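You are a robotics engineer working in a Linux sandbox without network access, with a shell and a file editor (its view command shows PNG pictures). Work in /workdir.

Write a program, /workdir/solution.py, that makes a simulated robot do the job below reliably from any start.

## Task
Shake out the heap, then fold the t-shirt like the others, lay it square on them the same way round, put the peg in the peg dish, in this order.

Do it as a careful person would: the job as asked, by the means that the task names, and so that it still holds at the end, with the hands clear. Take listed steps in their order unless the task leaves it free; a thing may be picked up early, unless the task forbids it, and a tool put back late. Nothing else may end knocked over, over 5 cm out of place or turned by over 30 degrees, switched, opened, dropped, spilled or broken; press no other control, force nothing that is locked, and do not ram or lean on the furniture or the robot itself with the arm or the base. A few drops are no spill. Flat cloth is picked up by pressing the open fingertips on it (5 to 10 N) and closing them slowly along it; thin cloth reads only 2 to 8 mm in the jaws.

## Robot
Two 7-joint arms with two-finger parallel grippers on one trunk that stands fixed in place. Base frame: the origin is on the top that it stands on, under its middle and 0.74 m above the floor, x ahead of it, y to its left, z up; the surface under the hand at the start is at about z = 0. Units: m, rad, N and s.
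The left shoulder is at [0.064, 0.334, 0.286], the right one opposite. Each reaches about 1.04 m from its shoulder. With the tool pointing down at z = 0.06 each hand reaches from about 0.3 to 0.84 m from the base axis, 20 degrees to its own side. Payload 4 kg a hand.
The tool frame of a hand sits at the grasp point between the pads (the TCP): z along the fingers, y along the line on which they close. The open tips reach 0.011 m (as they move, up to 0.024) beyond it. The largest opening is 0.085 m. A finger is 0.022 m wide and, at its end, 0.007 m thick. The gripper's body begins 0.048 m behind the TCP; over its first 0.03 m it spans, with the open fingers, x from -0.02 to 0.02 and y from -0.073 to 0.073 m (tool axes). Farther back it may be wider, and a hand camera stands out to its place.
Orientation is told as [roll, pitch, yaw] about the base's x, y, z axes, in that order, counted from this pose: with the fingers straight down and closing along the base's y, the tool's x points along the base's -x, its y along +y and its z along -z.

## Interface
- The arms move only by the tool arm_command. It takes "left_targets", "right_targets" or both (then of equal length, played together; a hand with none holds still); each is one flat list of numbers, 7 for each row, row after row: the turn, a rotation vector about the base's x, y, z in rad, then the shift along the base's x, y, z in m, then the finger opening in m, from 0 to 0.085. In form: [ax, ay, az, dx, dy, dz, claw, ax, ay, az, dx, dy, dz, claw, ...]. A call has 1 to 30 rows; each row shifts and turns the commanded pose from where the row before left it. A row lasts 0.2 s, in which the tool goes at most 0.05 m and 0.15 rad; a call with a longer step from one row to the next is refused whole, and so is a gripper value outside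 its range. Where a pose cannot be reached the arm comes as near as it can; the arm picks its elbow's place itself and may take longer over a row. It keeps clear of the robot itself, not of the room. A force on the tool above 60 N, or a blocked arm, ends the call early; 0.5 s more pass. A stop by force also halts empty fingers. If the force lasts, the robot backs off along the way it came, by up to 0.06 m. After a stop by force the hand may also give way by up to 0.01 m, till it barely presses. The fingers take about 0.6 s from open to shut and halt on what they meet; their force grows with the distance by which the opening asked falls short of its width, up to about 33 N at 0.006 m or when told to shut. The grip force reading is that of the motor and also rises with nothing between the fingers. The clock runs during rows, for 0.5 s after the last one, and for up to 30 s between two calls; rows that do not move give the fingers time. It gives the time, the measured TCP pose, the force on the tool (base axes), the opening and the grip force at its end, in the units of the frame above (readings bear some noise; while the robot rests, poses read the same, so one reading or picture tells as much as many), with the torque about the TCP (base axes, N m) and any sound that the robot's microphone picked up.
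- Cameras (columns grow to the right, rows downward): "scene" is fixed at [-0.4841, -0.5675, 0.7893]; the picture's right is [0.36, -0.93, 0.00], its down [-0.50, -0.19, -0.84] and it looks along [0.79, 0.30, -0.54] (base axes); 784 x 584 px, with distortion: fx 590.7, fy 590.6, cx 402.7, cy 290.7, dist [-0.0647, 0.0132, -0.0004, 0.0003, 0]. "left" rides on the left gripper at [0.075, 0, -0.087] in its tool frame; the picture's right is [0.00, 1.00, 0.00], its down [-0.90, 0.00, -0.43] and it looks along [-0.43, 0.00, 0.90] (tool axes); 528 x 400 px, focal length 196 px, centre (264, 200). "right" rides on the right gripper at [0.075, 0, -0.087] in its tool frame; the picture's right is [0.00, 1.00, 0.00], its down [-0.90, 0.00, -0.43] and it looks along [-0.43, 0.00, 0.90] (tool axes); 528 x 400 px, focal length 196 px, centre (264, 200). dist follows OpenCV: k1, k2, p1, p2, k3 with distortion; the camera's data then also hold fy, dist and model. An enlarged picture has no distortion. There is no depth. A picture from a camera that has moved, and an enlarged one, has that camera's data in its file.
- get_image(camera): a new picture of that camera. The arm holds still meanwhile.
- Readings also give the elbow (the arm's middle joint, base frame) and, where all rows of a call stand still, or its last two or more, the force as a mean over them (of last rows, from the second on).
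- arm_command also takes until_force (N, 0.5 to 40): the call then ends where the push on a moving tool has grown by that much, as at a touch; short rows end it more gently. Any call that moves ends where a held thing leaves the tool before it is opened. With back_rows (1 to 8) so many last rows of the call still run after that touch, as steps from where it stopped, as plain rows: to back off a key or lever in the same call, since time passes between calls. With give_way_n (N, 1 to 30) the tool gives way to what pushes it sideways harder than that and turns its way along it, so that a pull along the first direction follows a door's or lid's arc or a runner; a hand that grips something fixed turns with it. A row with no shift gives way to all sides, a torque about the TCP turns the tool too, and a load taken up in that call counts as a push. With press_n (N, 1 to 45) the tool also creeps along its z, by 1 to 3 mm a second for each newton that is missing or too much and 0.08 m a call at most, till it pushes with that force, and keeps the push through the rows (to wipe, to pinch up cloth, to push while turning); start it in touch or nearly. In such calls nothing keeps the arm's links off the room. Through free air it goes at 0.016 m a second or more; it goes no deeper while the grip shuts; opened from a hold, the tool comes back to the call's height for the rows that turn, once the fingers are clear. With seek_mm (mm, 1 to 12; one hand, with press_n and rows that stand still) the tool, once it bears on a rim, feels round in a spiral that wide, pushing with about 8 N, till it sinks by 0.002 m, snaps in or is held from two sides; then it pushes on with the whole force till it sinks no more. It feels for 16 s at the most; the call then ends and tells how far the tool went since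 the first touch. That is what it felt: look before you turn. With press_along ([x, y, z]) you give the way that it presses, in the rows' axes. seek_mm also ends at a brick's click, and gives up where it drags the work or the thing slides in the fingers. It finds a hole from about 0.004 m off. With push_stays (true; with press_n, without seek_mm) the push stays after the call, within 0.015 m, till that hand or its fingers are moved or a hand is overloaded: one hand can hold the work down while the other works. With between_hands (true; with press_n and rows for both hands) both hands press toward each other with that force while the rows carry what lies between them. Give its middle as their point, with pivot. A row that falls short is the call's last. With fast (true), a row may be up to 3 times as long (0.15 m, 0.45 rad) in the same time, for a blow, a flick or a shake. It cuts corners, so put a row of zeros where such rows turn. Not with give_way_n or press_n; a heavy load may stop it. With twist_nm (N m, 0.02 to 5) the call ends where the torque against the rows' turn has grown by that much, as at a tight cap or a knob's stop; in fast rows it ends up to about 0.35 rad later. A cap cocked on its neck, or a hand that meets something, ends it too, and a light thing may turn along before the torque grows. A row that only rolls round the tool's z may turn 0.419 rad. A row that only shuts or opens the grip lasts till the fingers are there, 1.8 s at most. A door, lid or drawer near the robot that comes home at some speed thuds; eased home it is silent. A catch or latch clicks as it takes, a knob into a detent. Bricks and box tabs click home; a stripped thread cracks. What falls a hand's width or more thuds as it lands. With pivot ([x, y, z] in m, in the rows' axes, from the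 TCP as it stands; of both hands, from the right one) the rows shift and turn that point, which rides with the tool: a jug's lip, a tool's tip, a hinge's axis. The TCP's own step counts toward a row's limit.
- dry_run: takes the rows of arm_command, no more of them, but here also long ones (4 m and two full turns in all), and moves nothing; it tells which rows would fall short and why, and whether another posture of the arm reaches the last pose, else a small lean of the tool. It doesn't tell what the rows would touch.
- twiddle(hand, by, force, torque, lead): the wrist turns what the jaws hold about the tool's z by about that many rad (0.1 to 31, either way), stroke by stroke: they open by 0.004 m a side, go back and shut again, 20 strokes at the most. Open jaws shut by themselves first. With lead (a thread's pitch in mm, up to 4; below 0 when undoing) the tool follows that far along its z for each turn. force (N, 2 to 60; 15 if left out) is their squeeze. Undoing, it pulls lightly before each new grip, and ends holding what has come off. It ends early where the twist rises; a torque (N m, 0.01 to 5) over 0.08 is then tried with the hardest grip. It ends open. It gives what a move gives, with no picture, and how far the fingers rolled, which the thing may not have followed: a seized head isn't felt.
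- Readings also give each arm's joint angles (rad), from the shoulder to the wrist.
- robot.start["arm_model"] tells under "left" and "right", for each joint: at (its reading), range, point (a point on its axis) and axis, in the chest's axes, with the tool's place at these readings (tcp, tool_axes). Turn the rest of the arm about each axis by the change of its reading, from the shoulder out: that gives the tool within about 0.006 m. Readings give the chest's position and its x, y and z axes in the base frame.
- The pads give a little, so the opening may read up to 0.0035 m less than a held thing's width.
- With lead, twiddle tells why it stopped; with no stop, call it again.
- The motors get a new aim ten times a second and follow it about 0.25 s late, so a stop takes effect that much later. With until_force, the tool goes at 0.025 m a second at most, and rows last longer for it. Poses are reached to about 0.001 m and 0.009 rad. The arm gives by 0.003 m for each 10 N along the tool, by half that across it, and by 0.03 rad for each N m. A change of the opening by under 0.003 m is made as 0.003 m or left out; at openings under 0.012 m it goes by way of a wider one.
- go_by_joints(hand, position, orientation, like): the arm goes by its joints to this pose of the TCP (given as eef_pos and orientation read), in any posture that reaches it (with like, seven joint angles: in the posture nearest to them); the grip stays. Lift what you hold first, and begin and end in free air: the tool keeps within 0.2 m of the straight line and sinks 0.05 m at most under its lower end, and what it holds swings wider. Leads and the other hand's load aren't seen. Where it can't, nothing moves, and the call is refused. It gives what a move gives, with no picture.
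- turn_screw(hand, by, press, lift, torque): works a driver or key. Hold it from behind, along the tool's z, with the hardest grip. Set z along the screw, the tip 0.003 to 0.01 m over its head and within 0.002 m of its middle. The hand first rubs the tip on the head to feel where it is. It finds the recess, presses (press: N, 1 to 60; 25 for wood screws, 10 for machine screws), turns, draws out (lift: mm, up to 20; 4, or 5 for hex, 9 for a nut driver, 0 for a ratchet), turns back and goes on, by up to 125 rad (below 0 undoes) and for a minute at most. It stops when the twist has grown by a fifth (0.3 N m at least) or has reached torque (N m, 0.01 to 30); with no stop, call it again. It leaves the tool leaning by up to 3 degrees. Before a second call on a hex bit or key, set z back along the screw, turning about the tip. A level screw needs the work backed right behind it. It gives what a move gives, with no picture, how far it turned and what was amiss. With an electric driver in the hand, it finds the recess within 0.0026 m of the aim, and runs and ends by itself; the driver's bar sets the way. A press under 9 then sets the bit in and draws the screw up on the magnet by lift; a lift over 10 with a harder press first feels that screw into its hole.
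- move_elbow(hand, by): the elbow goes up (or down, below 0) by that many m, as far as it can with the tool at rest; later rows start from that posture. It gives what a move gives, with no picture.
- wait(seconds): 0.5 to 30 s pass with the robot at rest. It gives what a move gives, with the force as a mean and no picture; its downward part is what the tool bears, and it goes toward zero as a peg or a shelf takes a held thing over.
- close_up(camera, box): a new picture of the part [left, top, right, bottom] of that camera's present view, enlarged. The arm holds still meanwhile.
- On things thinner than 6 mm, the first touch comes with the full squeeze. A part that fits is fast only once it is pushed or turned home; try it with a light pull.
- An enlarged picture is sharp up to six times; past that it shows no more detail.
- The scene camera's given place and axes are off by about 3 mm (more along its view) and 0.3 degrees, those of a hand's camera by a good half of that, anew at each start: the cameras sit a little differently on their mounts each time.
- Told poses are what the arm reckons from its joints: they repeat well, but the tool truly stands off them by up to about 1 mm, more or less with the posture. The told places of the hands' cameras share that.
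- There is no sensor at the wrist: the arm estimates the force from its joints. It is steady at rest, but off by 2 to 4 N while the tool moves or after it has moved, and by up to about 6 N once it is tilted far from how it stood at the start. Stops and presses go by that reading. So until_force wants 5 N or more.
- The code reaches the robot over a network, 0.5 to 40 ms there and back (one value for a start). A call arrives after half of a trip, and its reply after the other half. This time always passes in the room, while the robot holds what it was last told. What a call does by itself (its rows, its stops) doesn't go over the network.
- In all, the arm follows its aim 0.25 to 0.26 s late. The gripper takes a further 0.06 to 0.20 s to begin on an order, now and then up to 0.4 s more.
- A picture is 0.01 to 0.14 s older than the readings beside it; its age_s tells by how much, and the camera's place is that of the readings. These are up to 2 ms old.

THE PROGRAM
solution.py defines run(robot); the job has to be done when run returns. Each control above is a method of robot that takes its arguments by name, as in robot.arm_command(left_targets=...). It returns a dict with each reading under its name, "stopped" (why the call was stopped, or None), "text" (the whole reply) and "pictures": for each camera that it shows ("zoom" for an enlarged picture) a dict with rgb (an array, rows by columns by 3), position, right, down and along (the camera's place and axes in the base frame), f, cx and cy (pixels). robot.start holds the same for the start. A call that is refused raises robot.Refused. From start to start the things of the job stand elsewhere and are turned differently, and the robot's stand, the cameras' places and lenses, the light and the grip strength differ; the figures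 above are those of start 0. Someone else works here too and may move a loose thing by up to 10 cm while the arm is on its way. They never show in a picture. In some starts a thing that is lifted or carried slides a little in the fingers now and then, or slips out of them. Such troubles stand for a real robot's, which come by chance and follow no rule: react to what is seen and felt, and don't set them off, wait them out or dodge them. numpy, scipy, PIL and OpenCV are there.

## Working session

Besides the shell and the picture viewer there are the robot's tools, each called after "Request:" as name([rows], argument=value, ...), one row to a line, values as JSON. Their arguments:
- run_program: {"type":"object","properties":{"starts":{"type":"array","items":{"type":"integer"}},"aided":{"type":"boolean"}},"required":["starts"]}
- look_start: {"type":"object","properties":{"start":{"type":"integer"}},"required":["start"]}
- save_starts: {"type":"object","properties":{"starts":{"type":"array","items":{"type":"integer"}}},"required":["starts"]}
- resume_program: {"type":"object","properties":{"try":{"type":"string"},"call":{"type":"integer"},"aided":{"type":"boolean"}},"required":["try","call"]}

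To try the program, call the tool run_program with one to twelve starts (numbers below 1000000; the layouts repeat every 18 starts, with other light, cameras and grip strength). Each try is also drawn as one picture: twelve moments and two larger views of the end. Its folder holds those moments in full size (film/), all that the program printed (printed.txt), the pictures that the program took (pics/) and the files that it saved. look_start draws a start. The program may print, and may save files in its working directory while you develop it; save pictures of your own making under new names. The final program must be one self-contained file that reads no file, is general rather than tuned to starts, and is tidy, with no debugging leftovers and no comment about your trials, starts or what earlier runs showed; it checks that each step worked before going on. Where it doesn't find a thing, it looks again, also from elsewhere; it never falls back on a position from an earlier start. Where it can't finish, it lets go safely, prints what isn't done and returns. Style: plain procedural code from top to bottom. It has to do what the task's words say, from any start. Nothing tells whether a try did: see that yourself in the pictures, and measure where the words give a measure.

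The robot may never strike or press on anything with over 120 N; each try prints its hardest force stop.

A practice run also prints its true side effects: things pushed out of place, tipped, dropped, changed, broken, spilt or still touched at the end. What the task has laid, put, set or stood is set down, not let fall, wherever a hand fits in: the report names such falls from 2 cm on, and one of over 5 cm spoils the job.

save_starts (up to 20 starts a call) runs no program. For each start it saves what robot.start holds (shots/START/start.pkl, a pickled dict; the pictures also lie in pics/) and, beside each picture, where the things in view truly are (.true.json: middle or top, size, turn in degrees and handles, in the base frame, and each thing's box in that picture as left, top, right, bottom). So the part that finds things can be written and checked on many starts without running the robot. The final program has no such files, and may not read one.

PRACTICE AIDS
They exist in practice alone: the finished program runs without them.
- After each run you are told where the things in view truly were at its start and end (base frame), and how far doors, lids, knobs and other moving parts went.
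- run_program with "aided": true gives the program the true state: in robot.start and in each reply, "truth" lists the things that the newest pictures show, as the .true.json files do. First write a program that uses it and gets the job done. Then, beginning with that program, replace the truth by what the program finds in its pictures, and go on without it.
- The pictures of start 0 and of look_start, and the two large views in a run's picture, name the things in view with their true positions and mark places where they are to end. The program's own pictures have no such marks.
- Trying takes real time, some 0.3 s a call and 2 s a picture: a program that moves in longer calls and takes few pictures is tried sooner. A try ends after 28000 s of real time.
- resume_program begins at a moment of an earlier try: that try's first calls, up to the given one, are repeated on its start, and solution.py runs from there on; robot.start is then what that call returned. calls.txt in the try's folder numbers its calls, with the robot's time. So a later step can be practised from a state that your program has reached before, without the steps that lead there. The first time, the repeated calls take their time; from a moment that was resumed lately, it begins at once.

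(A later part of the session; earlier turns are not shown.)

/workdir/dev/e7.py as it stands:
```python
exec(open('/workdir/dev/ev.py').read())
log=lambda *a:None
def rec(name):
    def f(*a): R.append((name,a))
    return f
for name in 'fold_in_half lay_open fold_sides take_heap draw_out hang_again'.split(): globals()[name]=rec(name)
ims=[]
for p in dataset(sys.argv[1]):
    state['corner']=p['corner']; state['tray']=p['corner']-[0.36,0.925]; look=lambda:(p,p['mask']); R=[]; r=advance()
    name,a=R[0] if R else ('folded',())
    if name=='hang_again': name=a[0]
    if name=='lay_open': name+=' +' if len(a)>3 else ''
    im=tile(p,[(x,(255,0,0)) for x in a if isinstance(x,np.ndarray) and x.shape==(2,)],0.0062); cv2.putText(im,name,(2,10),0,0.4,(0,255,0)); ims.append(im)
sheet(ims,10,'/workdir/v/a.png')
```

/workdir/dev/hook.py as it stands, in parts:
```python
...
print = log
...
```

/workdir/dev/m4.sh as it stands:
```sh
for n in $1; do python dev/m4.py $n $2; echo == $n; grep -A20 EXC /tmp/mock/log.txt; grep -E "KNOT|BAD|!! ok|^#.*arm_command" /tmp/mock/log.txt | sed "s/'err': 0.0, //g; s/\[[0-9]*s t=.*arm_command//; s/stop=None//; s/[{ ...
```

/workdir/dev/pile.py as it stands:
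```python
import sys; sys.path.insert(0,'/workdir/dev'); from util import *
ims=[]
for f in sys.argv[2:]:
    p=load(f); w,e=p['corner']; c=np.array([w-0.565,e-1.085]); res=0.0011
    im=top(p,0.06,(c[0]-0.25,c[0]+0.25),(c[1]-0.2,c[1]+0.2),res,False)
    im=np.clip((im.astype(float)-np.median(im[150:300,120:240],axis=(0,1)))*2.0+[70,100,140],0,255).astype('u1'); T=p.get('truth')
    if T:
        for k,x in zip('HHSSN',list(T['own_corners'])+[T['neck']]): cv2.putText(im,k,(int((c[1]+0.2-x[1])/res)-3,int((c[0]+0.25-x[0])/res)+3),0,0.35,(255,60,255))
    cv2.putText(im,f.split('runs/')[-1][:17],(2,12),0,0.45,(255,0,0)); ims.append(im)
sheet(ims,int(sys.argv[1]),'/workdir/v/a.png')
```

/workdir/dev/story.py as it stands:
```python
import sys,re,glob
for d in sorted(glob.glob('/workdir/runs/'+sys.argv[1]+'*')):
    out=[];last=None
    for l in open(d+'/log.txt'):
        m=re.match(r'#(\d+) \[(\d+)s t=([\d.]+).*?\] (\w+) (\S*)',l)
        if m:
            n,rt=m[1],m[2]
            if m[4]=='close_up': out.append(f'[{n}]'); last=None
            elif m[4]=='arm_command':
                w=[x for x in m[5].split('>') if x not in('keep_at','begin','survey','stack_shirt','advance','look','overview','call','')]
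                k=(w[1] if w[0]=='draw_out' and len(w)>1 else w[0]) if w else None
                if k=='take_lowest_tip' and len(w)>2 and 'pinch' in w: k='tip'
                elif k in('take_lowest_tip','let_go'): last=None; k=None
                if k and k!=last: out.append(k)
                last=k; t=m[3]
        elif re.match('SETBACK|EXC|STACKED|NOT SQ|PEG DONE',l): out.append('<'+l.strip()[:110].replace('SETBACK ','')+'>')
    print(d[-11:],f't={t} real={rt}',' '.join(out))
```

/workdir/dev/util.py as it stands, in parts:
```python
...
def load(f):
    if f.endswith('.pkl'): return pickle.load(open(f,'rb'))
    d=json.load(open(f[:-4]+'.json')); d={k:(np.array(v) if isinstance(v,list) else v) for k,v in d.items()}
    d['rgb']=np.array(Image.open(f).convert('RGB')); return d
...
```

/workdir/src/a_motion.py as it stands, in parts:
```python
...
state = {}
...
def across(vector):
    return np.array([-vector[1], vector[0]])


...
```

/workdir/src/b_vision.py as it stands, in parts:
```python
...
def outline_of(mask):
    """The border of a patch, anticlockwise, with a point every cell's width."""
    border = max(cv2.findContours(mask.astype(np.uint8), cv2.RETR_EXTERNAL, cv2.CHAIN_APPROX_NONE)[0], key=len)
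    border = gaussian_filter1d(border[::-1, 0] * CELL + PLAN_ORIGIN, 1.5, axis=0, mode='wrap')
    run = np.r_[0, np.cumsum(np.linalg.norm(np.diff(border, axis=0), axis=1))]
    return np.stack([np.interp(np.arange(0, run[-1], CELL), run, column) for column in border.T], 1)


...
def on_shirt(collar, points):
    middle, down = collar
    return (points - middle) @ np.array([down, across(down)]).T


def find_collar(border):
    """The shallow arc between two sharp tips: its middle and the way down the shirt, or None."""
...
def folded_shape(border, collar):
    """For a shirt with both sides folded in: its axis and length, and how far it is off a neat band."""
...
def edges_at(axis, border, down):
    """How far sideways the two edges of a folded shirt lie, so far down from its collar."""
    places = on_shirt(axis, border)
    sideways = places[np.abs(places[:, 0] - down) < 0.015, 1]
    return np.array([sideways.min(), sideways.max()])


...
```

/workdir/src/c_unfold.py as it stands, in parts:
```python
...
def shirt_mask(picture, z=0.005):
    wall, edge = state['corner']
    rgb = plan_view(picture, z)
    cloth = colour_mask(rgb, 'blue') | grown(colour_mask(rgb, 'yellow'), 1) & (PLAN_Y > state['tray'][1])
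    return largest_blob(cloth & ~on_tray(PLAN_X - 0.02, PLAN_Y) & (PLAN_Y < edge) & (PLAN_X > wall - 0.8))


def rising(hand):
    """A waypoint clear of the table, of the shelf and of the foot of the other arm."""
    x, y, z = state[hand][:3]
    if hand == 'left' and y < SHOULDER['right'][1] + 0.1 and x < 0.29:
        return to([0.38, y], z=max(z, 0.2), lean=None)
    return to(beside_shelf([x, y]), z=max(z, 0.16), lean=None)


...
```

```bash
cd /workdir && sed -i "s/+ 0.1 and x < 0.29:/+ 0.1 and x < 0.24:/; s/return to(\[0.38, y\], z=max(z, 0.2), lean=None)/return to([0.34, y], z=max(z, 0.2), lean=None)/" src/c_unfold.py;  bash dev/m3.sh "9 17" xxx "BAD|=="; DO=T bash dev/m4.sh "0 1 8 17 9 12 14" xxx "BAD|==|view_tray"; bash dev/x.sh main2
```

```text
== 9
== 17
== 0
#14 view_tray rows=9 !! ok dt=2.3 arm=0.191 post=0.126 left room 0.129, j6 0.557, lim 0.143, right room 0.047, j6 1.56, lim 0.113
#16 view_tray rows=3 !! ok dt=1.4 arm=0.421 post=0.226 left room 0.13, j6 1.886, lim 0.147, right room 0.187, j6 1.786, lim 0.124
== 1
#15 view_tray rows=8 !! ok dt=2.1 arm=0.204 post=0.120 left room 0.168, j6 0.879, lim 0.14, right room 0.034, j6 1.505, lim 0.104
#17 view_tray rows=3 !! ok dt=1.5 arm=0.474 post=0.240 left room 0.168, j6 1.884, lim 0.145, right room 0.181, j6 1.657, lim 0.116
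== 8
#14 view_tray rows=8 !! ok dt=2.1 arm=0.203 post=0.114 left room 0.166, j6 0.899, lim 0.149, right room 0.035, j6 1.527, lim 0.097
#16 view_tray rows=3 !! ok dt=1.5 arm=0.474 post=0.238 left room 0.166, j6 1.889, lim 0.148, right room 0.182, j6 1.668, lim 0.111
== 17
#15 view_tray rows=9 !! ok dt=2.3 arm=0.200 post=0.122 left room 0.073, j6 0.909, lim 0.161, right room 0.084, j6 1.558, lim 0.058
#17 view_tray rows=3 !! ok dt=1.4 arm=0.418 post=0.224 left room 0.073, j6 1.874, lim 0.162, right room 0.191, j6 1.775, lim 0.094
== 9
#15 view_tray rows=9 !! ok dt=2.3 arm=0.215 post=0.127 left room 0.073, j6 0.864, lim 0.161, right room 0.074, j6 1.533, lim 0.06
#17 view_tray rows=3 !! ok dt=1.4 arm=0.423 post=0.225 left room 0.073, j6 1.878, lim 0.161, right room 0.191, j6 1.765, lim 0.095
== 12
#15 view_tray rows=9 !! ok dt=2.3 arm=0.224 post=0.128 left room 0.072, j6 0.866, lim 0.161, right room 0.071, j6 1.557, lim 0.065
#17 view_tray rows=3 !! ok dt=1.4 arm=0.423 post=0.226 left room 0.073, j6 1.88, lim 0.156, right room 0.19, j6 1.761, lim 0.098
== 14
#15 view_tray rows=8 !! ok dt=2.1 arm=0.235 post=0.154 left room 0.09, j6 0.787, lim 0.162, right room 0.078, j6 1.56, lim 0.077
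#17 view_tray rows=3 !! ok dt=1.4 arm=0.416 post=0.224 left room 0.091, j6 1.872, lim 0.163, right room 0.189, j6 1.783, lim 0.103
```

Request:
run_program(starts=[90,91,92,98,99,107], aided=true)

```text
start 90: the program ran to its end; ended at 181 s after 78 calls; force stops 0; side effects: none; picture: runs/030_start90/film.png
truly, at the start (base frame, m): blue work t-shirt middle [0.169, -0.135, 0.041], its own corners (two of the hem, then the upper outer ends) [[0.074, -0.147, 0.009], [0.177, -0.113, 0.001], [0.082, -0.242, 0.008], [0.095, -0.071, 0.001]], the middle of its top edge [0.275, -0.169, 0.004], 12% lying open; peg middle [0.498, -0.551, 0.009], turned 123.0 degrees; peg dish top [0.485, -0.714, 0.004], turned -112.0 degrees; laundry tote middle [0.517, 0.355, 0.423], turned -95.0 degrees; peg dish middle [0.485, -0.714, 0.015], turned -112.0 degrees; folded work t-shirt middle [0.164, -0.662, 0.033], turned -92.0 degrees
truly, at the end (base frame, m): blue work t-shirt middle [0.127, -0.651, 0.062], its own corners (two of the hem, then the upper outer ends) [[0.253, -0.572, 0.044], [0.178, -0.524, 0.044], [0.105, -0.766, 0.05], [0.114, -0.642, 0.057]], the middle of its top edge [0.317, -0.685, 0.045], 29% lying open; peg dish top [0.485, -0.714, 0.004], turned -112.0 degrees; folded work t-shirt middle [0.164, -0.662, 0.033], turned -92.0 degrees; folded work t-shirt middle [0.178, -0.662, 0.013], turned -93.0 degrees; shirt tray middle [0.169, -0.661, 0.013], turned -92.0 degrees; laundry tote middle [0.517, 0.355, 0.423], turned -95.0 degrees

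start 91: the program ran to its end; ended at 263 s after 90 calls; force stops 0; side effects: none; picture: runs/030_start91/film.png
truly, at the start (base frame, m): blue work t-shirt middle [0.169, -0.035, 0.041], its own corners (two of the hem, then the upper outer ends) [[0.074, -0.047, 0.009], [0.177, -0.013, 0.001], [0.082, -0.142, 0.008], [0.094, 0.029, 0.001]], the middle of its top edge [0.275, -0.069, 0.004], 12% lying open; peg middle [0.437, -0.465, 0.009], turned -126.0 degrees; peg dish top [0.523, -0.579, 0.004], turned -96.0 degrees; peg dish middle [0.523, -0.579, 0.015], turned -96.0 degrees; folded work t-shirt middle [0.165, -0.577, 0.033], turned -91.0 degrees; folded work t-shirt middle [0.18, -0.575, 0.013], turned -92.0 degrees; shirt tray middle [0.171, -0.575, 0.013], turned -91.0 degrees
truly, at the end (base frame, m): blue work t-shirt middle [0.447, 0.035, 0.005], its own corners (two of the hem, then the upper outer ends) [[0.552, -0.335, 0.009], [0.241, -0.308, 0.008], [0.263, 0.215, 0.001], [0.432, 0.205, 0.012]], the middle of its top edge [0.505, 0.337, 0.003], 72% lying open; peg middle [0.437, -0.465, 0.009], turned -126.0 degrees; peg dish top [0.523, -0.579, 0.004], turned -96.0 degrees

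start 92: the program ran to its end; ended at 206 s after 75 calls; force stops 0; side effects: none; picture: runs/030_start92/film.png
truly, at the start (base frame, m): blue work t-shirt middle [0.169, -0.085, 0.041], its own corners (two of the hem, then the upper outer ends) [[0.074, -0.097, 0.009], [0.177, -0.063, 0.001], [0.082, -0.192, 0.008], [0.095, -0.021, 0.001]], the middle of its top edge [0.274, -0.119, 0.004], 12% lying open; peg middle [0.519, -0.539, 0.009], turned 91.0 degrees; peg dish top [0.479, -0.676, 0.004], turned -89.0 degrees; peg dish middle [0.479, -0.676, 0.015], turned -89.0 degrees; folded work t-shirt middle [0.174, -0.626, 0.033], turned -86.0 degrees; folded work t-shirt middle [0.187, -0.618, 0.013], turned -88.0 degrees; shirt tray middle [0.179, -0.623, 0.013], turned -87.0 degrees
truly, at the end (base frame, m): blue work t-shirt middle [0.422, -0.076, 0.007], its own corners (two of the hem, then the upper outer ends) [[0.518, -0.39, 0.019], [0.349, -0.444, 0.016], [0.236, 0.057, 0.001], [0.485, 0.168, 0.015]], the middle of its top edge [0.402, 0.21, 0.002], 70% lying open; peg middle [0.519, -0.539, 0.009], turned 91.0 degrees; peg dish top [0.479, -0.676, 0.004], turned -89.0 degrees; laundry tote middle [0.527, 0.397, 0.423], turned -90.0 degrees

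start 98: the program ran to its end; ended at 196 s after 74 calls; force stops 0; side effects: none; picture: runs/030_start98/film.png
truly, at the start (base frame, m): blue work t-shirt middle [0.181, -0.065, 0.041], its own corners (two of the hem, then the upper outer ends) [[0.276, -0.053, 0.009], [0.173, -0.087, 0.001], [0.268, 0.042, 0.008], [0.256, -0.129, 0.001]], the middle of its top edge [0.075, -0.031, 0.004], 12% lying open; peg middle [0.44, -0.496, 0.009], turned 38.0 degrees; peg dish top [0.493, -0.633, 0.004], turned -104.0 degrees; peg dish middle [0.493, -0.633, 0.015], turned -104.0 degrees; folded work t-shirt middle [0.173, -0.568, 0.033], turned -86.0 degrees; folded work t-shirt middle [0.186, -0.56, 0.013], turned -88.0 degrees; shirt tray middle [0.178, -0.565, 0.013], turned -87.0 degrees
truly, at the end (base frame, m): blue work t-shirt middle [0.526, -0.041, 0.008], its own corners (two of the hem, then the upper outer ends) [[0.624, 0.358, 0.021], [0.294, 0.129, 0.004], [0.444, -0.365, 0.011], [0.341, 0.002, 0.002]], the middle of its top edge [0.532, -0.315, 0.012], 50% lying open; peg middle [0.44, -0.496, 0.009], turned 38.0 degrees; peg dish top [0.493, -0.633, 0.004], turned -104.0 degrees

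start 99: the program ran to its end; ended at 254 s after 104 calls; force stops 0; side effects: none; picture: runs/030_start99/film.png
truly, at the start (base frame, m): blue work t-shirt middle [0.081, -0.165, 0.041], its own corners (two of the hem, then the upper outer ends) [[0.176, -0.153, 0.009], [0.073, -0.187, 0.001], [0.168, -0.058, 0.008], [0.156, -0.229, 0.001]], the middle of its top edge [-0.025, -0.131, 0.004], 12% lying open; peg middle [0.39, -0.601, 0.009], turned -71.0 degrees; peg dish top [0.388, -0.71, 0.004], turned -15.0 degrees; peg dish middle [0.388, -0.71, 0.015], turned -15.0 degrees; laundry tote middle [0.403, 0.364, 0.423], turned -90.0 degrees
truly, at the end (base frame, m): blue work t-shirt middle [0.049, -0.637, 0.062], its own corners (two of the hem, then the upper outer ends) [[0.19, -0.576, 0.045], [0.151, -0.51, 0.045], [0.02, -0.8, 0.047], [0.056, -0.6, 0.062]], the middle of its top edge [0.215, -0.724, 0.045], 28% lying open; peg middle [0.39, -0.601, 0.009], turned -71.0 degrees; peg dish top [0.388, -0.71, 0.004], turned -15.0 degrees; laundry tote middle [0.403, 0.364, 0.423], turned -90.0 degrees; folded work t-shirt middle [0.08, -0.652, 0.033], turned -89.0 degrees; folded work t-shirt middle [0.095, -0.649, 0.013], turned -91.0 degrees; shirt tray middle [0.085, -0.65, 0.013], turned -90.0 degrees

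start 107: the program ran to its end; ended at 191 s after 69 calls; force stops 0; side effects: none; picture: runs/030_start107/film.png
truly, at the start (base frame, m): blue work t-shirt middle [0.081, -0.165, 0.041], its own corners (two of the hem, then the upper outer ends) [[0.176, -0.153, 0.009], [0.073, -0.187, 0.001], [0.168, -0.058, 0.008], [0.156, -0.229, 0.001]], the middle of its top edge [-0.024, -0.131, 0.004], 12% lying open; peg middle [0.381, -0.56, 0.009], turned -111.0 degrees; peg dish top [0.41, -0.71, 0.004], turned -15.0 degrees; peg dish middle [0.41, -0.71, 0.015], turned -15.0 degrees; laundry tote middle [0.416, 0.355, 0.423], turned -91.0 degrees
truly, at the end (base frame, m): blue work t-shirt middle [0.468, -0.026, 0.006], its own corners (two of the hem, then the upper outer ends) [[0.568, -0.47, 0.022], [0.202, -0.223, 0.002], [0.372, 0.256, 0.002], [0.281, -0.038, 0.002]], the middle of its top edge [0.533, 0.247, 0.007], 57% lying open; peg middle [0.381, -0.56, 0.009], turned -111.0 degrees; peg dish top [0.41, -0.71, 0.004], turned -15.0 degrees; laundry tote middle [0.419, 0.356, 0.423], turned -91.0 degrees
```

```bash
cd /workdir && python dev/story.py 030; sed -i 's/sheet(ims,10/sheet(ims,8/; s/0.0062)/0.0051)/' dev/e7.py; python dev/e7.py '030*'
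```

```text
30_start107 t=191.3 real=2108 view_tray [7] take_heap tip tip lay_out [27] hang_again [41] hang_again [55] hang_again [69] <NOT SQ TIME>
030_start90 t=180.9 real=2112 view_tray [6] take_heap tip tip lay_out [26] open_diagonal [34] lay_open [42] fold_sides [51] fold_in_half [58] view_tray [63] lift_folded lay_on_pile square_on_pile [78] <NOT SQUARE> <NOT SQ TIME>
030_start91 t=263.1 real=3009 view_tray [6] take_heap tip tip tip lay_out [32] open_diagonal [40] lay_open <stopped in row 9 (left hand): the held thing left the tool; the commanded pose is now the measured one> put_down [48] hang_again [61] hang_again [74] open_diagonal [82] lay_open [90] <NOT SQ TIME>
030_start92 t=205.8 real=2462 view_tray [6] take_heap <the right hand has no cloth> put_down [14] take_heap tip tip tip tip lay_out [46] open_diagonal [54] hang_again [67] open_diagonal [75] <NOT SQ TIME>
030_start98 t=192.3 real=2388 view_tray [6] take_heap tip tip lay_out [26] hang_again [39] open_diagonal <stopped in row 12 (right hand): the held thing left the tool; the commanded pose is now the measured o> put_down [47] hang_again [60] hang_again [74] <NOT SQ TIME>
030_start99 t=253.6 real=2735 view_tray [7] take_heap tip tip lay_out [29] hang_again [43] open_diagonal [52] lay_open [61] fold_sides [70] fold_in_half [77] view_tray [82] lift_folded lay_on_pile square_on_pile [97] square_on_pile [104] <NOT SQUARE> <NOT SQ TIME>
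```

View /workdir/v/a.png

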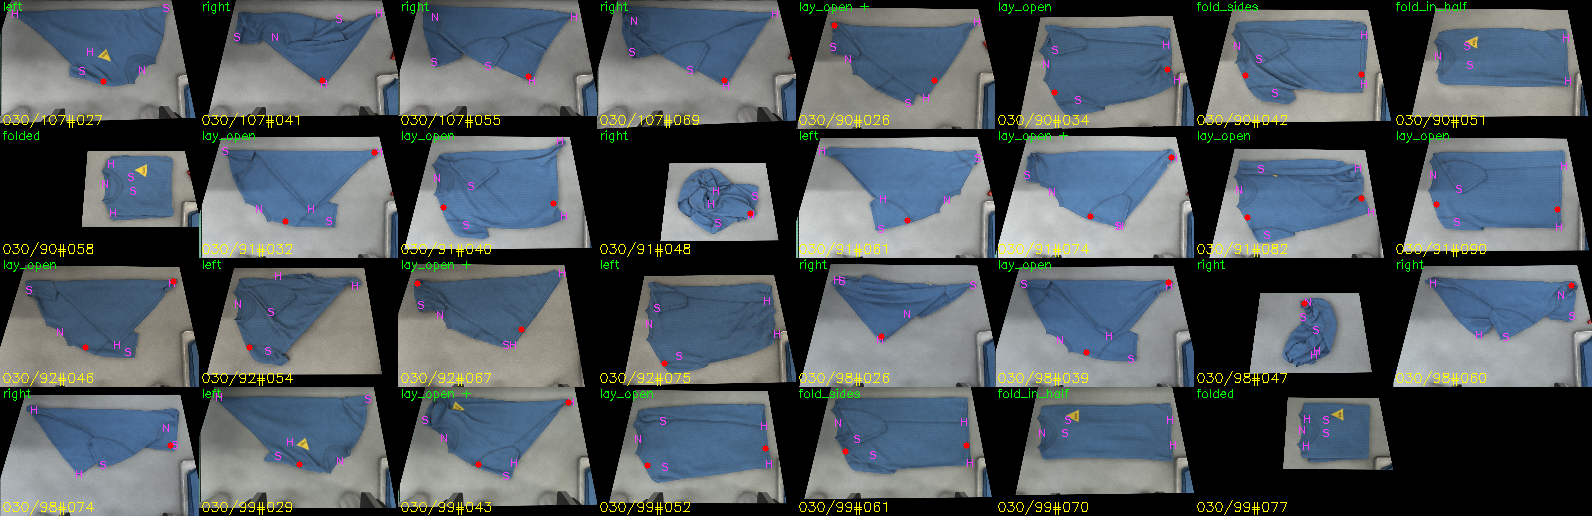

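```bash
cd /workdir && python dev/pile.py 3 runs/030_start90/p*square*z.pkl runs/030_start99/p*square*z.pkl; python - <<'EOF'
import cv2,glob,numpy as np
ims=[cv2.imread(f)[100:560,300:784] for s in (90,99) for f in sorted(glob.glob(f'/workdir/runs/030_start{s}/q*.jpg'))]
print(len(ims)); ims=[cv2.resize(i,None,fx=0.8,fy=0.8) for i in ims]
cv2.imwrite('/workdir/v/b.png',np.vstack([np.hstack(ims[:4]),np.hstack(ims[4:8])]))
EOF
for s in 90 99; do grep -E -A2 "lift_folded|lay_on_pile" runs/030_start$s/log.txt | grep -v -E "^--|get_image| T " | sed 's/\[[0-9]*s t=//; s/cpu=.*\] arm_command keep_at>stack_shirt>//' | cut -c1-140; grep -E "PILE|placed|drag " runs/030_start$s/log.txt; done
```

```text
8
#64 158.2 cpu=0.04] go_by_joints keep_at>stack_shirt>lift_folded>take_posture rows=0 stop=None 
     r [ 0.494 -0.205  0.28 ] o=[-0.  0.] F=[-0.3, -1.0, 1.2] w=0.0853 f=0.0 q=[-0.45  0.87 -1.57  1.46  0.87  1.64  0.56]
#65 161.7 lift_folded>pinch rows=9 stop=None 
     l [ 0.334 -0.18   0.027] o=[ 0.06 -0.18] F=[0.2, 0.3, 5.2] w=0.0552 f=1.3 q=[ 1.06  0.84  0.    1.57 -0.07  0.54  0.55] 
     r [ 0.555 -0.175  0.029] o=[ 0.   -0.04] F=[-2.0, -1.3, 14.9] w=0.0552 f=3.6 q=[-0.26  1.24 -1.24  1.55  1.24  1.3   0.41]
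#66 165.3 lift_folded>pinch rows=8 stop=None 
     l [ 0.34  -0.181  0.032] o=[ 0.07 -0.18] F=[8.7, -1.8, 2.1] w=0.0084 f=24.8 q=[ 1.06  0.83  0.01  1.57 -0.07  0.55  0.54] 
     r [ 0.552 -0.173  0.034] o=[-0.   -0.04] F=[-6.4, -2.0, 14.1] w=0.0059 f=29.3 q=[-0.26  1.23 -1.24  1.54  1.22  1.31  0.41]
#67 167.9 lift_folded rows=10 stop=None 
     l [ 0.346 -0.286  0.372] o=[ 0.39 -0.29] F=[2.9, -5.7, -1.7] w=0.0077 f=21.3 q=[ 1.26  0.61 -0.01  0.93  0.32  1.21  1.2 ] 
     r [ 0.478 -0.463  0.373] o=[ 0.08 -0.02] F=[-4.7, 5.8, -0.7] w=0.0056 f=26.3 q=[-1.11  0.68 -1.61  1.35  0.74  1.7   0.28]
#69 170.7 lay_on_pile rows=10 stop=None 
     l [ 0.099 -0.54   0.365] o=[-0.55 -0.75] F=[2.0, -5.7, -1.7] w=0.0071 f=20.4 q=[ 1.02  1.18 -1.1   0.63  0.04  0.76  1.9 ] 
     r [ 0.078 -0.763  0.38 ] o=[ 0.19 -0.17] F=[1.7, 4.4, 1.5] w=0.0053 f=26.7 q=[-2.47  0.87 -1.95  1.44  0.85  1.68  0.72]
#71 173.0 lay_on_pile rows=8 stop=None 
     l [ 0.177 -0.541  0.139] o=[-0.54 -0.74] F=[1.5, -3.6, -0.5] w=0.0071 f=20.0 q=[ 0.94  1.52 -1.17  0.58  0.08  0.74  2.31] 
     r [ 0.158 -0.768  0.148] o=[0.2  0.03] F=[0.3, 3.2, 1.9] w=0.0053 f=26.3 q=[-2.22  1.16 -1.59  1.72  1.04  1.36  0.5 ]
#73 175.0 lay_on_pile rows=4 stop=None 
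     l [ 0.253 -0.545  0.078] o=[-0.18 -0.7 ] F=[0.0, -2.7, 0.1] w=0.0071 f=19.6 q=[ 1.04  1.4  -0.77  0.58  0.28  0.6   2.04] 
     r [ 0.244 -0.77   0.085] o=[0.06 0.05] F=[-1.4, 2.4, 0.8] w=0.0047 f=44.2 q=[-1.89  1.19 -1.4   1.66  1.14  1.33  0.3 ]
#75 177.6 lay_on_pile>sweep_off rows=6 stop=None 
     l [ 0.257 -0.503  0.125] o=[-0.17 -0.67] F=[0.9, 0.9, -1.3] w=0.0301 f=0.0 q=[ 0.97  1.23 -0.73  0.81  0.29  0.59  1.96] 
     r [ 0.242 -0.813  0.137] o=[0.07 0.03] F=[0.3, -1.0, 0.5] w=0.0301 f=0.0 q=[-1.87  1.14 -1.44  1.47  1.07  1.44  0.44]
PILE (array([ 0.333, -0.667]), array([-1.  ,  0.02])) 0.3527836877840264
SEE placed [-0.002 -0.003] extent [ 0.005  0.012 -0.168  0.163]
#83 223.2 cpu=0.04] go_by_joints keep_at>stack_shirt>lift_folded>take_posture rows=0 stop=None 
     r [ 0.466 -0.209  0.279] o=[-0. -0.] F=[-1.2, -0.6, 0.7] w=0.0853 f=0.1 q=[-0.5   0.82 -1.58  1.56  0.82  1.59  0.52]
#84 226.1 lift_folded>pinch rows=9 stop=None 
     l [ 0.306 -0.183  0.028] o=[ 0.05 -0.18] F=[-2.5, 2.5, 10.0] w=0.0555 f=1.7 q=[ 1.36  0.85  0.43  1.63 -0.65  0.61  0.98] 
     r [ 0.526 -0.179  0.027] o=[-0.   -0.04] F=[-2.5, -1.3, 11.8] w=0.0567 f=2.1 q=[-0.28  1.2  -1.2   1.65  1.21  1.24  0.35]
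#85 229.2 lift_folded>pinch rows=8 stop=None 
     l [ 0.313 -0.183  0.034] o=[ 0.07 -0.19] F=[5.6, -0.3, 6.7] w=0.0087 f=20.9 q=[ 1.37  0.84  0.44  1.63 -0.64  0.61  0.97] 
     r [ 0.522 -0.178  0.032] o=[-0.01 -0.05] F=[-9.6, -0.3, 10.4] w=0.0081 f=16.4 q=[-0.27  1.18 -1.2   1.65  1.19  1.24  0.35]
#86 231.8 lift_folded rows=10 stop=None 
     l [ 0.346 -0.288  0.371] o=[ 0.38 -0.28] F=[3.1, -3.0, -0.4] w=0.0071 f=16.6 q=[ 1.53  0.64  0.61  0.94 -0.14  1.19  1.44] 
     r [ 0.481 -0.465  0.376] o=[ 0.11 -0.02] F=[-5.7, 4.5, -0.2] w=0.0068 f=13.6 q=[-1.13  0.65 -1.58  1.36  0.72  1.65  0.29]
#88 234.8 lay_on_pile rows=11 stop=None 
     l [ 0.043 -0.531  0.362] o=[-0.71 -0.67] F=[-2.7, -2.0, -1.8] w=0.0068 f=15.9 q=[ 1.11  1.17 -0.67  0.6  -0.74  0.92  2.05] 
     r [ 0.021 -0.749  0.38 ] o=[ 0.16 -0.33] F=[0.3, 4.3, 0.4] w=0.0068 f=13.4 q=[-2.73  0.89 -2.09  1.63  0.93  1.57  0.77]
#90 237.5 lay_on_pile rows=9 stop=None 
     l [ 0.12  -0.53   0.132] o=[-0.69 -0.68] F=[-3.5, -1.3, 0.3] w=0.0068 f=15.6 q=[ 1.03  1.52 -0.72  0.52 -0.72  0.94  2.57] 
     r [ 0.104 -0.752  0.147] o=[ 0.17 -0.11] F=[-0.9, 2.2, 1.4] w=0.0068 f=13.3 q=[-2.4   1.12 -1.64  1.92  1.15  1.28  0.49]
#92 238.9 lay_on_pile rows=4 stop=None 
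     l [ 0.182 -0.53   0.08 ] o=[-0.35 -0.63] F=[-3.7, -2.1, 2.4] w=0.0068 f=16.0 q=[ 1.16  1.33 -0.31  0.58 -0.44  0.76  2.26] 
     r [ 0.174 -0.755  0.085] o=[0.06 0.01] F=[-2.7, 3.6, 2.2] w=0.0068 f=12.6 q=[-2.08  1.17 -1.44  1.82  1.18  1.3   0.35]
#94 240.8 lay_on_pile>sweep_off rows=6 stop=None 
     l [ 0.183 -0.49   0.129] o=[-0.35 -0.6 ] F=[-1.7, 1.7, 0.0] w=0.0295 f=0.1 q=[ 1.12  1.16 -0.32  0.8  -0.44  0.75  2.24] 
     r [ 0.174 -0.795  0.137] o=[0.06 0.  ] F=[-1.9, -1.8, 0.3] w=0.0295 f=0.1 q=[-2.06  1.13 -1.49  1.63  1.1   1.42  0.48]
PILE (array([ 0.259, -0.65 ]), array([-1.   , -0.008])) 0.357929170558796
SEE placed [-0.021 -0.023] extent [-0.006 -0.008 -0.183  0.151]
SEE drag [0.158 0.092] [0.021 0.023]
SEE placed [0.018 0.014] extent [ 0.007 -0.008 -0.182  0.178]
```

View /workdir/v/a.png

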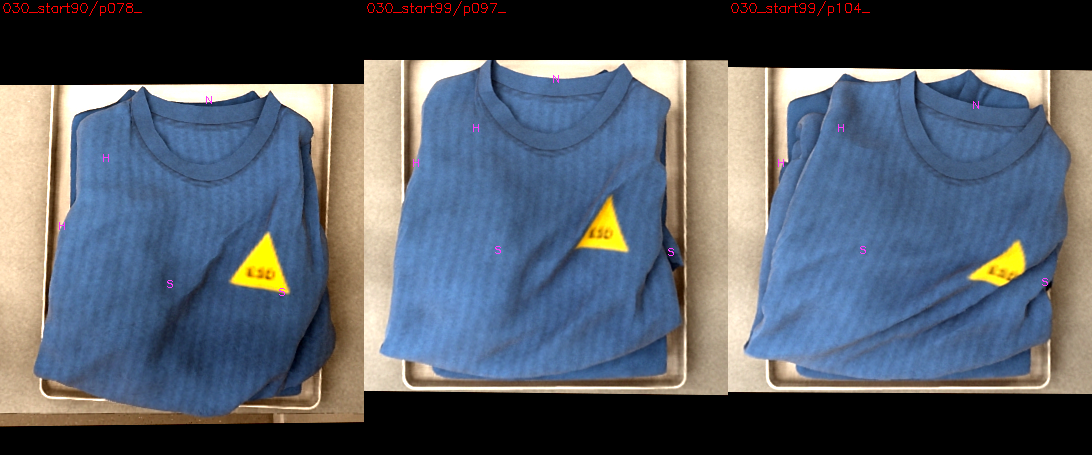

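View /workdir/v/b.png

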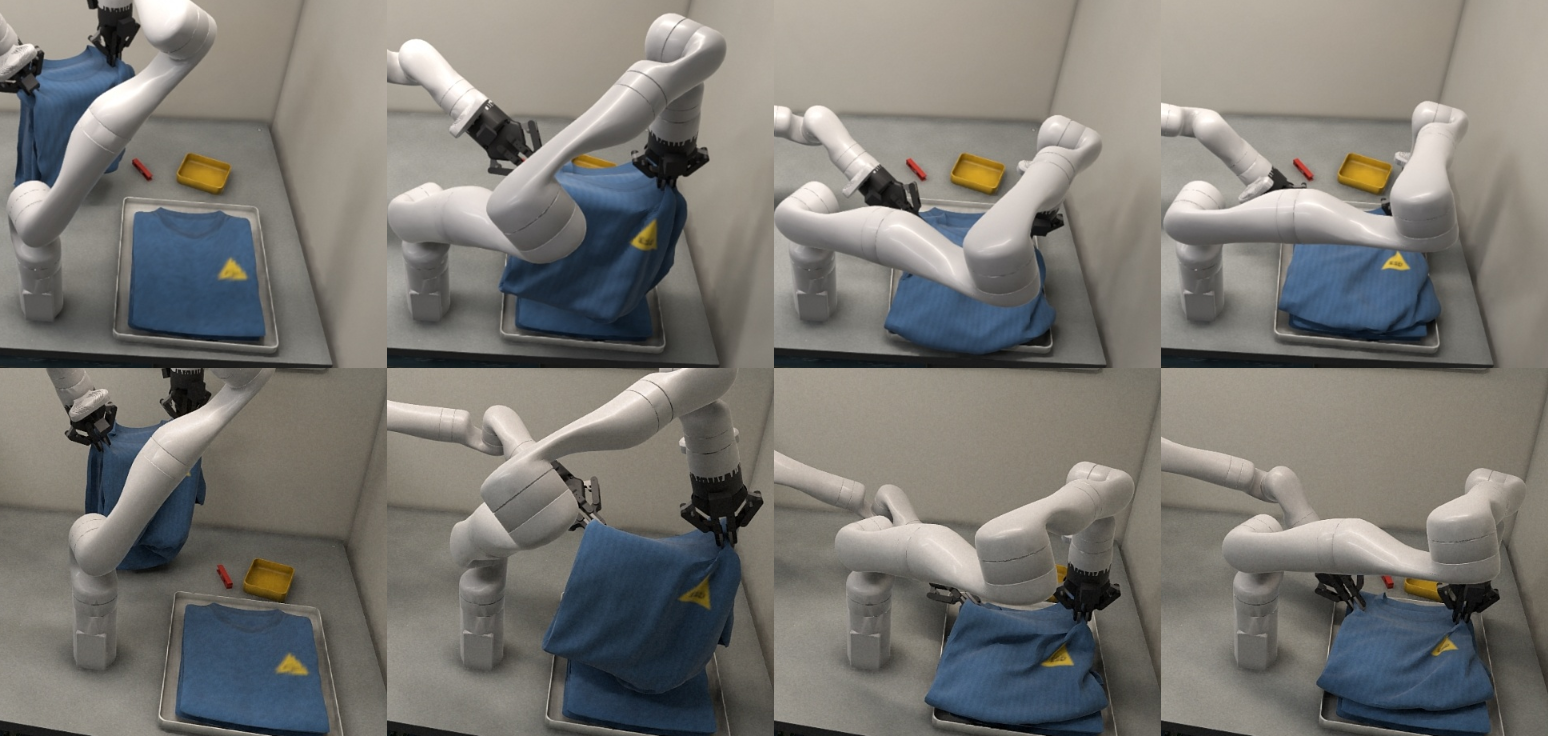

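```bash
cd /workdir && python dev/big.py 0.0013 3 030 90#42 90#51 90#58 99#61 99#70 99#77; for f in 90/p051 90/p058 99/p070 99/p077; do python - <<EOF
exec(open('/workdir/dev/ev.py').read())
p=load(glob.glob('/workdir/runs/030_start$f*')[0]); state['corner']=p['corner']; state['tray']=p['corner']-[0.36,0.925]; b=outline_of(shirt_mask(p)); c=find_collar(b); ax,L,fl=folded_shape(b,c); T=p['truth']
print('$f',[(*on_shirt(ax,np.array(q[:2])).round(3).tolist(),q[2]) for q in T['own_corners']])
EOF
done; cat dev/x3.py; cat dev/r.sh; tail -16 runs/030_start90/calls.txt | head -4 | cut -c1-100
```

```text
90#51 L=0.674 flaw=0.008 off=-0.001 -143/137 -142/143 -146/149 -146/146 -143/144 top 0.031
90#58 L=0.352 flaw=0.022 off=0.013 -164/162 -165/164 -160/160 -158/158 -155/154 top 0.034
99#61 L=0.680 flaw=0.065 off=0.064 -177/193 -196/187 -178/183 -176/177 -175/173 top 0.027
99#70 L=0.681 flaw=0.012 off=-0.007 -142/134 -133/135 -135/133 -136/138 -143/141 top 0.028
99#77 L=0.360 flaw=0.017 off=0.017 -148/152 -152/150 -145/149 -140/143 -138/137 top 0.039
90/p051 [(0.681, -0.122, 0.003), (0.664, 0.099, 0.002), (0.177, -0.045, 0.001), (0.161, 0.051, 0.012)]
90/p058 [(0.048, -0.132, 0.01), (0.043, 0.12, 0.012), (0.153, -0.023, 0.006), (0.146, 0.05, 0.022)]
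99/p070 [(0.691, -0.069, 0.002), (0.672, 0.057, 0.001), (0.14, -0.015, 0.001), (0.153, 0.051, 0.02)]
99/p077 [(0.04, -0.071, 0.003), (0.048, 0.062, 0.014), (0.14, -0.01, 0.005), (0.145, 0.056, 0.027)]
PILE = (np.array([0.352, -0.59]), np.array([-0.998, -0.059]))
def peek():
    p = view_tray(); m = stack_mask(p, PILE_TOP + 0.01); d, s = on_shirt(PILE, outline_of(m)).T
    logo = find_logo(p, PILE_TOP + 0.022, m)
    log('PLACED', np.array([d.min(), d.max(), s.min(), s.max()]), logo is not None and on_shirt(PILE, logo))
    enlarge('right', p, on_table(PILE, [[-0.08, -0.18], [-0.08, 0.18], [0.4, -0.18], [0.4, 0.18]]))
def fold_in_half(axis, length, border):
    line = length / 2 + 0.016
    sides = dict(zip(HANDS, edges_at(axis, border, line) + [INSET, -INSET]))
    pinch({hand: (on_table(axis, [line, sides[hand]]), heading(axis[1]) + 1.5 * np.pi) for hand in HANDS}, 0.05)
    stations = [(0.26, 0.14), (0.05, 0.205), (0.05, 0.206), (0.26, 0.22), (0.43, 0.175), (0.56, 0.085), (0.64, 0.04)]
    move(speed=0.3, **{hand: [to(on_table(axis, [down, sides[hand]]), z=z, firm=(0.6, 1, 4)) for down, z in stations]
                       for hand in HANDS})
    check_holds(*HANDS)
    sweep_off(axis[1])
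def lift_folded(axis, down, opening):
    facing = heading(-axis[1])
    spots = {hand: (on_table(axis, [down, side * GRIP_SPAN / 2]), facing + CARRY_YAW[hand])
             for hand, side in zip(HANDS, (-1, 1))}
    pinch(spots, opening, 0.002, leans={'left': (0.4, 0.06), 'right': (0, 0)} if CARRY_YAW['right'] < 2 else {'left': (0.06, -0.3), 'right': (0, 0)})
    x, y = on_table(axis, [down, 0])
    stations = [(x, y - 0.04, 0.16, facing), (x - 0.01, y - 0.12, 0.3, 1.2), (0.42, y - 0.2, 0.38, 0.6)]
    play(abreast(stations, 0.3, [(0.3, -0.2), (0.1, 0)]))
    check_holds(*HANDS)
def lay_on_pile(pile, ends):
    facing = heading(-pile[1])
    rear = pile[0][0] - np.interp(pile[0][1], [-0.65, -0.57], [0.09, 0.15])
    def stations(places):
        return [(*on_table(pile, [down, 0]), z, facing) for down, z in places]
    leans = [(-0.3, -1.15), (0, -0.1)]
    play(abreast([(0.36, pile[0][1] + 0.14, 0.38, 0)] + stations([(rear - 0.16, 0.38), (rear, 0.38)]), 0.3, leans))
    check_holds(*HANDS)
    places = [(rear - 0.16, 0.38), (rear - 0.16, 0.38), (rear, 0.38), (rear, 0.33), (rear - 0.03, 0.22), (rear - 0.07, 0.16)]
    play(abreast(stations(places), [0.4, 1, 0.4, 1, 1, 1], [state[hand][3:5] for hand in HANDS], (0.5, 1, 2)))
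    play(abreast(stations(ends), 0.15, [(0.07, -0.45), (0, 0)]))
def sweep_apart(ways):
    paths = route(speed=[0.018, 0.085, 0.17], **{hand: [to(state[hand][:3] + shift, lean=None, firm=(2, 1, 4))
                  for shift in np.c_[np.outer([0.01, 0.035, 0.035], way), [0.003, 0.015, 0.05]]] for hand, way in ways.items()})
    for path in paths.values(): path[:, 6] = 0.03
    play(paths)
def packet():
    picture, mask = look(); border = outline_of(mask); collar = find_collar(border) or find_half_collar(border)
    shape = folded_shape(border, collar); log('SHAPE', shape, on_shirt(shape[0], find_logo(picture, 0.022, mask)))
    return shape[0], shape[1], border
def transfer(axis):
    global GRIP_SPAN
    if VAR == 1:
        CARRY_YAW.update(left=0, right=np.pi); GRIP_SPAN = 0.22
        lift_folded(axis, 0.08, 0.055); lay_on_pile(PILE, [(0.075, 0.085)])
        photograph('right'); sweep_apart({'left': -across(PILE[1]), 'right': across(PILE[1])}); peek()
    if VAR == 2:
        lift_folded(axis, 0.048, 0.075); lay_on_pile(PILE, [(0.05, 0.13), (0.045, 0.085)])
        photograph('right'); sweep_off(-PILE[1]); peek()
def main(robot):
    restore(robot, '011_start23', 51); DEV['snap'] = 'lift_folded>call|lay_on_pile>call'
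    state['tray'] = state['corner'] - [0.36, 0.925]
    fold_in_half(*packet())
    transfer(packet()[0])
# summary of the newest run: log lines + sheet of snaps and pictures
R=$(ls -d /workdir/runs/* | tail -1); echo $R; grep -A12 EXC $R/log.txt | tail -4; grep -E "^(SHAPE|PLACED|SETB|SEE)|T \{" $R/log.txt | uniq | sed "s/'//g; s/array//g" | cut -c1-230
python - <<P
import sys; sys.path.insert(0,'/workdir/dev'); from util import *
fs=sorted(glob.glob('$R/q*.jpg')+glob.glob('$R/p*z.pkl')+glob.glob('$R/p*_transfer_*.pkl')+glob.glob('$R/p*_main_*.pkl'),key=lambda f:os.path.basename(f)[1:4])
ims=[np.array(Image.open(f))[150:584,210:784] if f.endswith('jpg') else load(f)['rgb'] for f in fs]
sheet(ims[${1:-0}:],${2:-4},'/workdir/v/a.png',${3:-420},[os.path.basename(f)[:-4] for f in fs][${1:-0}:])
P
63 153.4 s close_up
64 158.2 s go_by_joints
65 161.7 s arm_command
66 165.3 s arm_command
```

View /workdir/v/a.png

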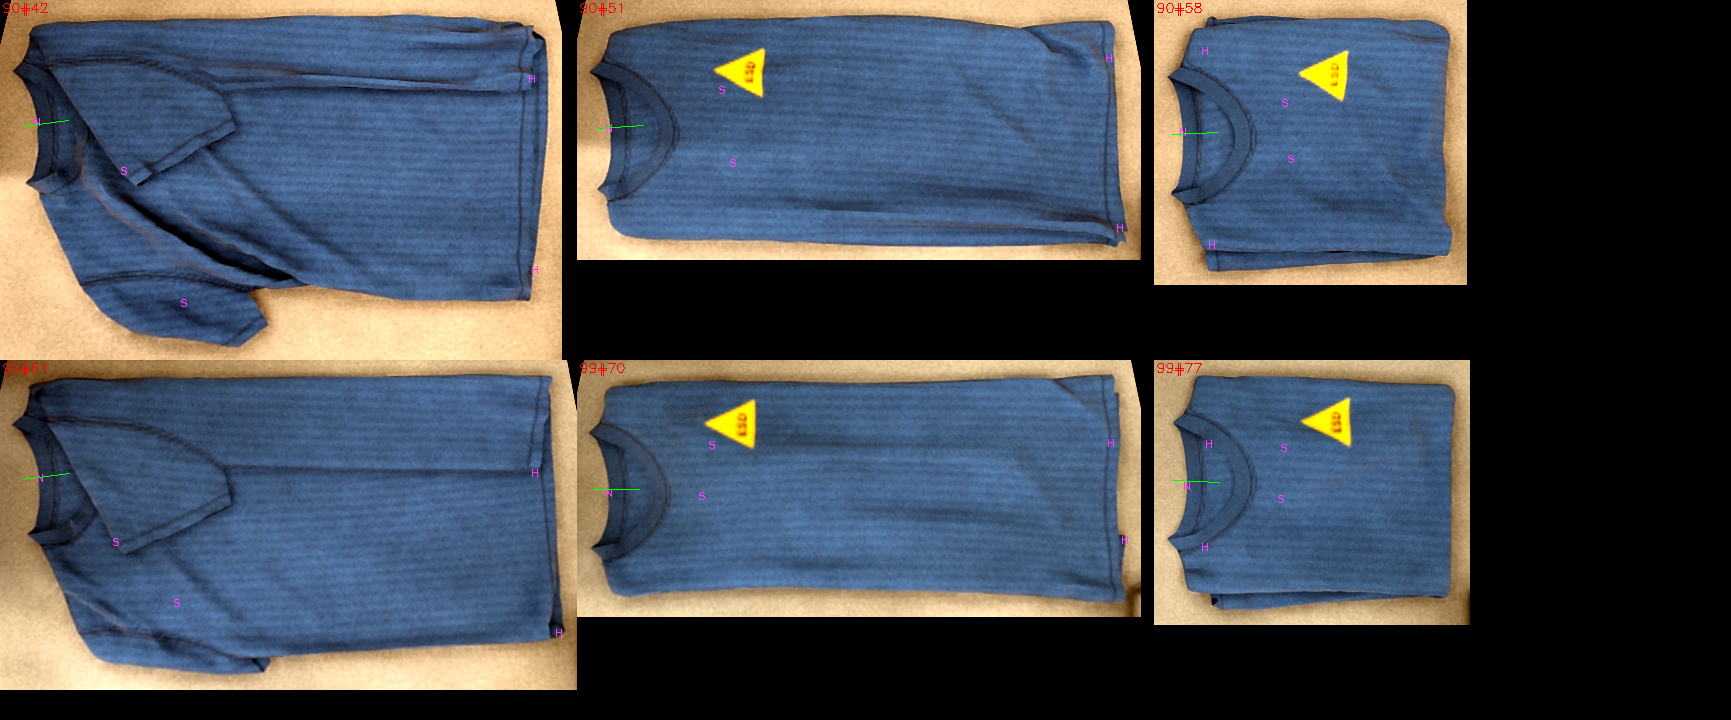

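```bash
cd /workdir && cat > dev/f4.py <<'EOF'
exec(open('/workdir/dev/ev.py').read())
for run,a,b in (('027_start55',98,105),('027_start63',77,84),('027_start69',83,90),('027_start70',77,84),('027_start71',101,108),('029_start78',86,93),('029_start82',72,79),('029_start89',73,80),('030_start90',51,58),('030_start99',70,77)):
    P=[load(glob.glob(f'/workdir/runs/{run}/p{n:03d}*')[0]) for n in (a,b)]; state['corner']=P[0]['corner']; state['tray']=P[0]['corner']-[0.36,0.925]
    B=[outline_of(shirt_mask(p)) for p in P]; c=find_collar(B[0]); ax,L,fl=folded_shape(B[0],c); row=run
    for p,b_ in zip(P,B):
        T=p['truth']; H=on_shirt(ax,np.array(T['own_corners'])[:2,:2]); H=H[np.argsort(H[:,1])]; N=on_shirt(ax,np.array(T['neck'][:2])); cc=find_collar(b_)
        row+=f" | N {N[1]*1000:4.0f} cdir {1000*(cc[1]@across(ax[1])) if cc else 0:4.0f} H {H[0,1]*1000:4.0f} {H[1,1]*1000:4.0f} dH {1000*(H[1,0]-H[0,0]):4.0f}"
    d,s=on_shirt(ax,B[1]).T; row+=f" | Nd {N[0]:.3f} Hd {H[:,0].mean():.3f} fold %.3f %.3f"%(d[abs(s+0.11)<0.01].max(),d[abs(s-0.11)<0.01].max())+' edges@fold %.0f %.0f'%tuple(1000*edges_at(ax,B[1],d.max()-0.04))
    print(row)
EOF
python dev/f4.py; grep -A2 -E "fold_in_half" runs/030_start99/log.txt | sed 's/\[[0-9]*s t=//; s/cpu=.*\] arm_command keep_at>stack_shirt>//' | cut -c1-100
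```

```text
027_start55 | N  -10 cdir  165 H -113   63 dH  -19 | N    3 cdir  107 H  -82   97 dH   10 | Nd 0.304 Hd 0.326 fold 0.643 0.648 edges@fold -135 146
027_start63 | N   -5 cdir  126 H  -82   33 dH  -11 | N   -2 cdir   99 H  -50   74 dH    0 | Nd 0.308 Hd 0.365 fold 0.648 0.642 edges@fold -132 142
027_start69 | N    1 cdir  169 H -129   51 dH   -3 | N    2 cdir  136 H  -90   80 dH  -48 | Nd 0.299 Hd 0.404 fold 0.645 0.639 edges@fold -126 136
027_start70 | N   -7 cdir   78 H  -68   62 dH  -57 | N  -15 cdir  173 H  -66   70 dH  -26 | Nd 0.308 Hd 0.402 fold 0.648 0.640 edges@fold -140 139
027_start71 | N   19 cdir  -22 H  -74   63 dH  -16 | N   18 cdir   21 H  -63   78 dH    8 | Nd 0.305 Hd 0.331 fold 0.653 0.651 edges@fold -129 141
029_start78 | N    1 cdir   94 H  -76   92 dH  -17 | N   -2 cdir  132 H  -73  120 dH    6 | Nd 0.317 Hd 0.355 fold 0.667 0.664 edges@fold -144 150
029_start82 | N  -13 cdir   67 H  -77   60 dH  -48 | N  -25 cdir  164 H  -85   60 dH   -0 | Nd 0.343 Hd 0.370 fold 0.685 0.670 edges@fold -148 149
029_start89 | N    1 cdir   62 H  -74   84 dH  -19 | N    3 cdir   24 H  -78   95 dH    2 | Nd 0.327 Hd 0.352 fold 0.673 0.676 edges@fold -144 147
030_start90 | N   -1 cdir   76 H -122   99 dH  -17 | N    6 cdir   48 H -140  111 dH  -13 | Nd 0.321 Hd 0.354 fold 0.671 0.664 edges@fold -154 156
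030_start99 | N  -12 cdir   22 H  -69   57 dH  -19 | N    3 cdir  -46 H  -77   57 dH    5 | Nd 0.330 Hd 0.356 fold 0.673 0.677 edges@fold -138 137
#71 194.6 advance>fold_in_half>pinch rows=11 stop=None 
     l [ 0.3   -0.141  0.025] o=[ 0.15 -0.  ] F=[0.2, 3.0, 8.4] w=0.0512 f=1.6 q=[ 1.59  0.91  0.7  
     r [ 0.541 -0.14   0.027] o=[ 0.34 -0.01] F=[-1.9, -0.6, 7.3] w=0.0505 f=0.7 q=[ 0.4   0.74 -0.1
#72 202.2 advance>fold_in_half>pinch rows=8 stop=None 
     l [ 0.301 -0.142  0.029] o=[ 0.16 -0.01] F=[-0.4, -1.5, 5.6] w=0.0065 f=9.7 q=[ 1.6   0.91  0.7
     r [ 0.542 -0.139  0.03 ] o=[ 0.34 -0.  ] F=[-1.5, -1.4, 4.6] w=0.0047 f=5.1 q=[ 0.4   0.73 -0.0
#73 207.1 advance>fold_in_half rows=20 stop=None 
     l [ 0.298 -0.421  0.038] o=[ 0.02 -0.35] F=[-0.9, 0.4, 0.7] w=0.0047 f=20.8 q=[ 1.41  1.23  0.6
     r [ 0.537 -0.425  0.039] o=[ 0.28 -0.25] F=[-0.2, 1.2, 2.8] w=0.0047 f=4.1 q=[-0.08  0.68 -0.05
#74 209.0 advance>fold_in_half>sweep_off rows=6 stop=None 
     l [ 0.297 -0.462  0.087] o=[ 0.04 -0.41] F=[-0.6, 1.0, -0.6] w=0.0301 f=0.0 q=[ 1.39  1.24  0.6
     r [ 0.538 -0.465  0.089] o=[ 0.32 -0.29] F=[-0.8, -1.1, 2.0] w=0.0295 f=0.0 q=[-0.19  0.57 -0.0
```

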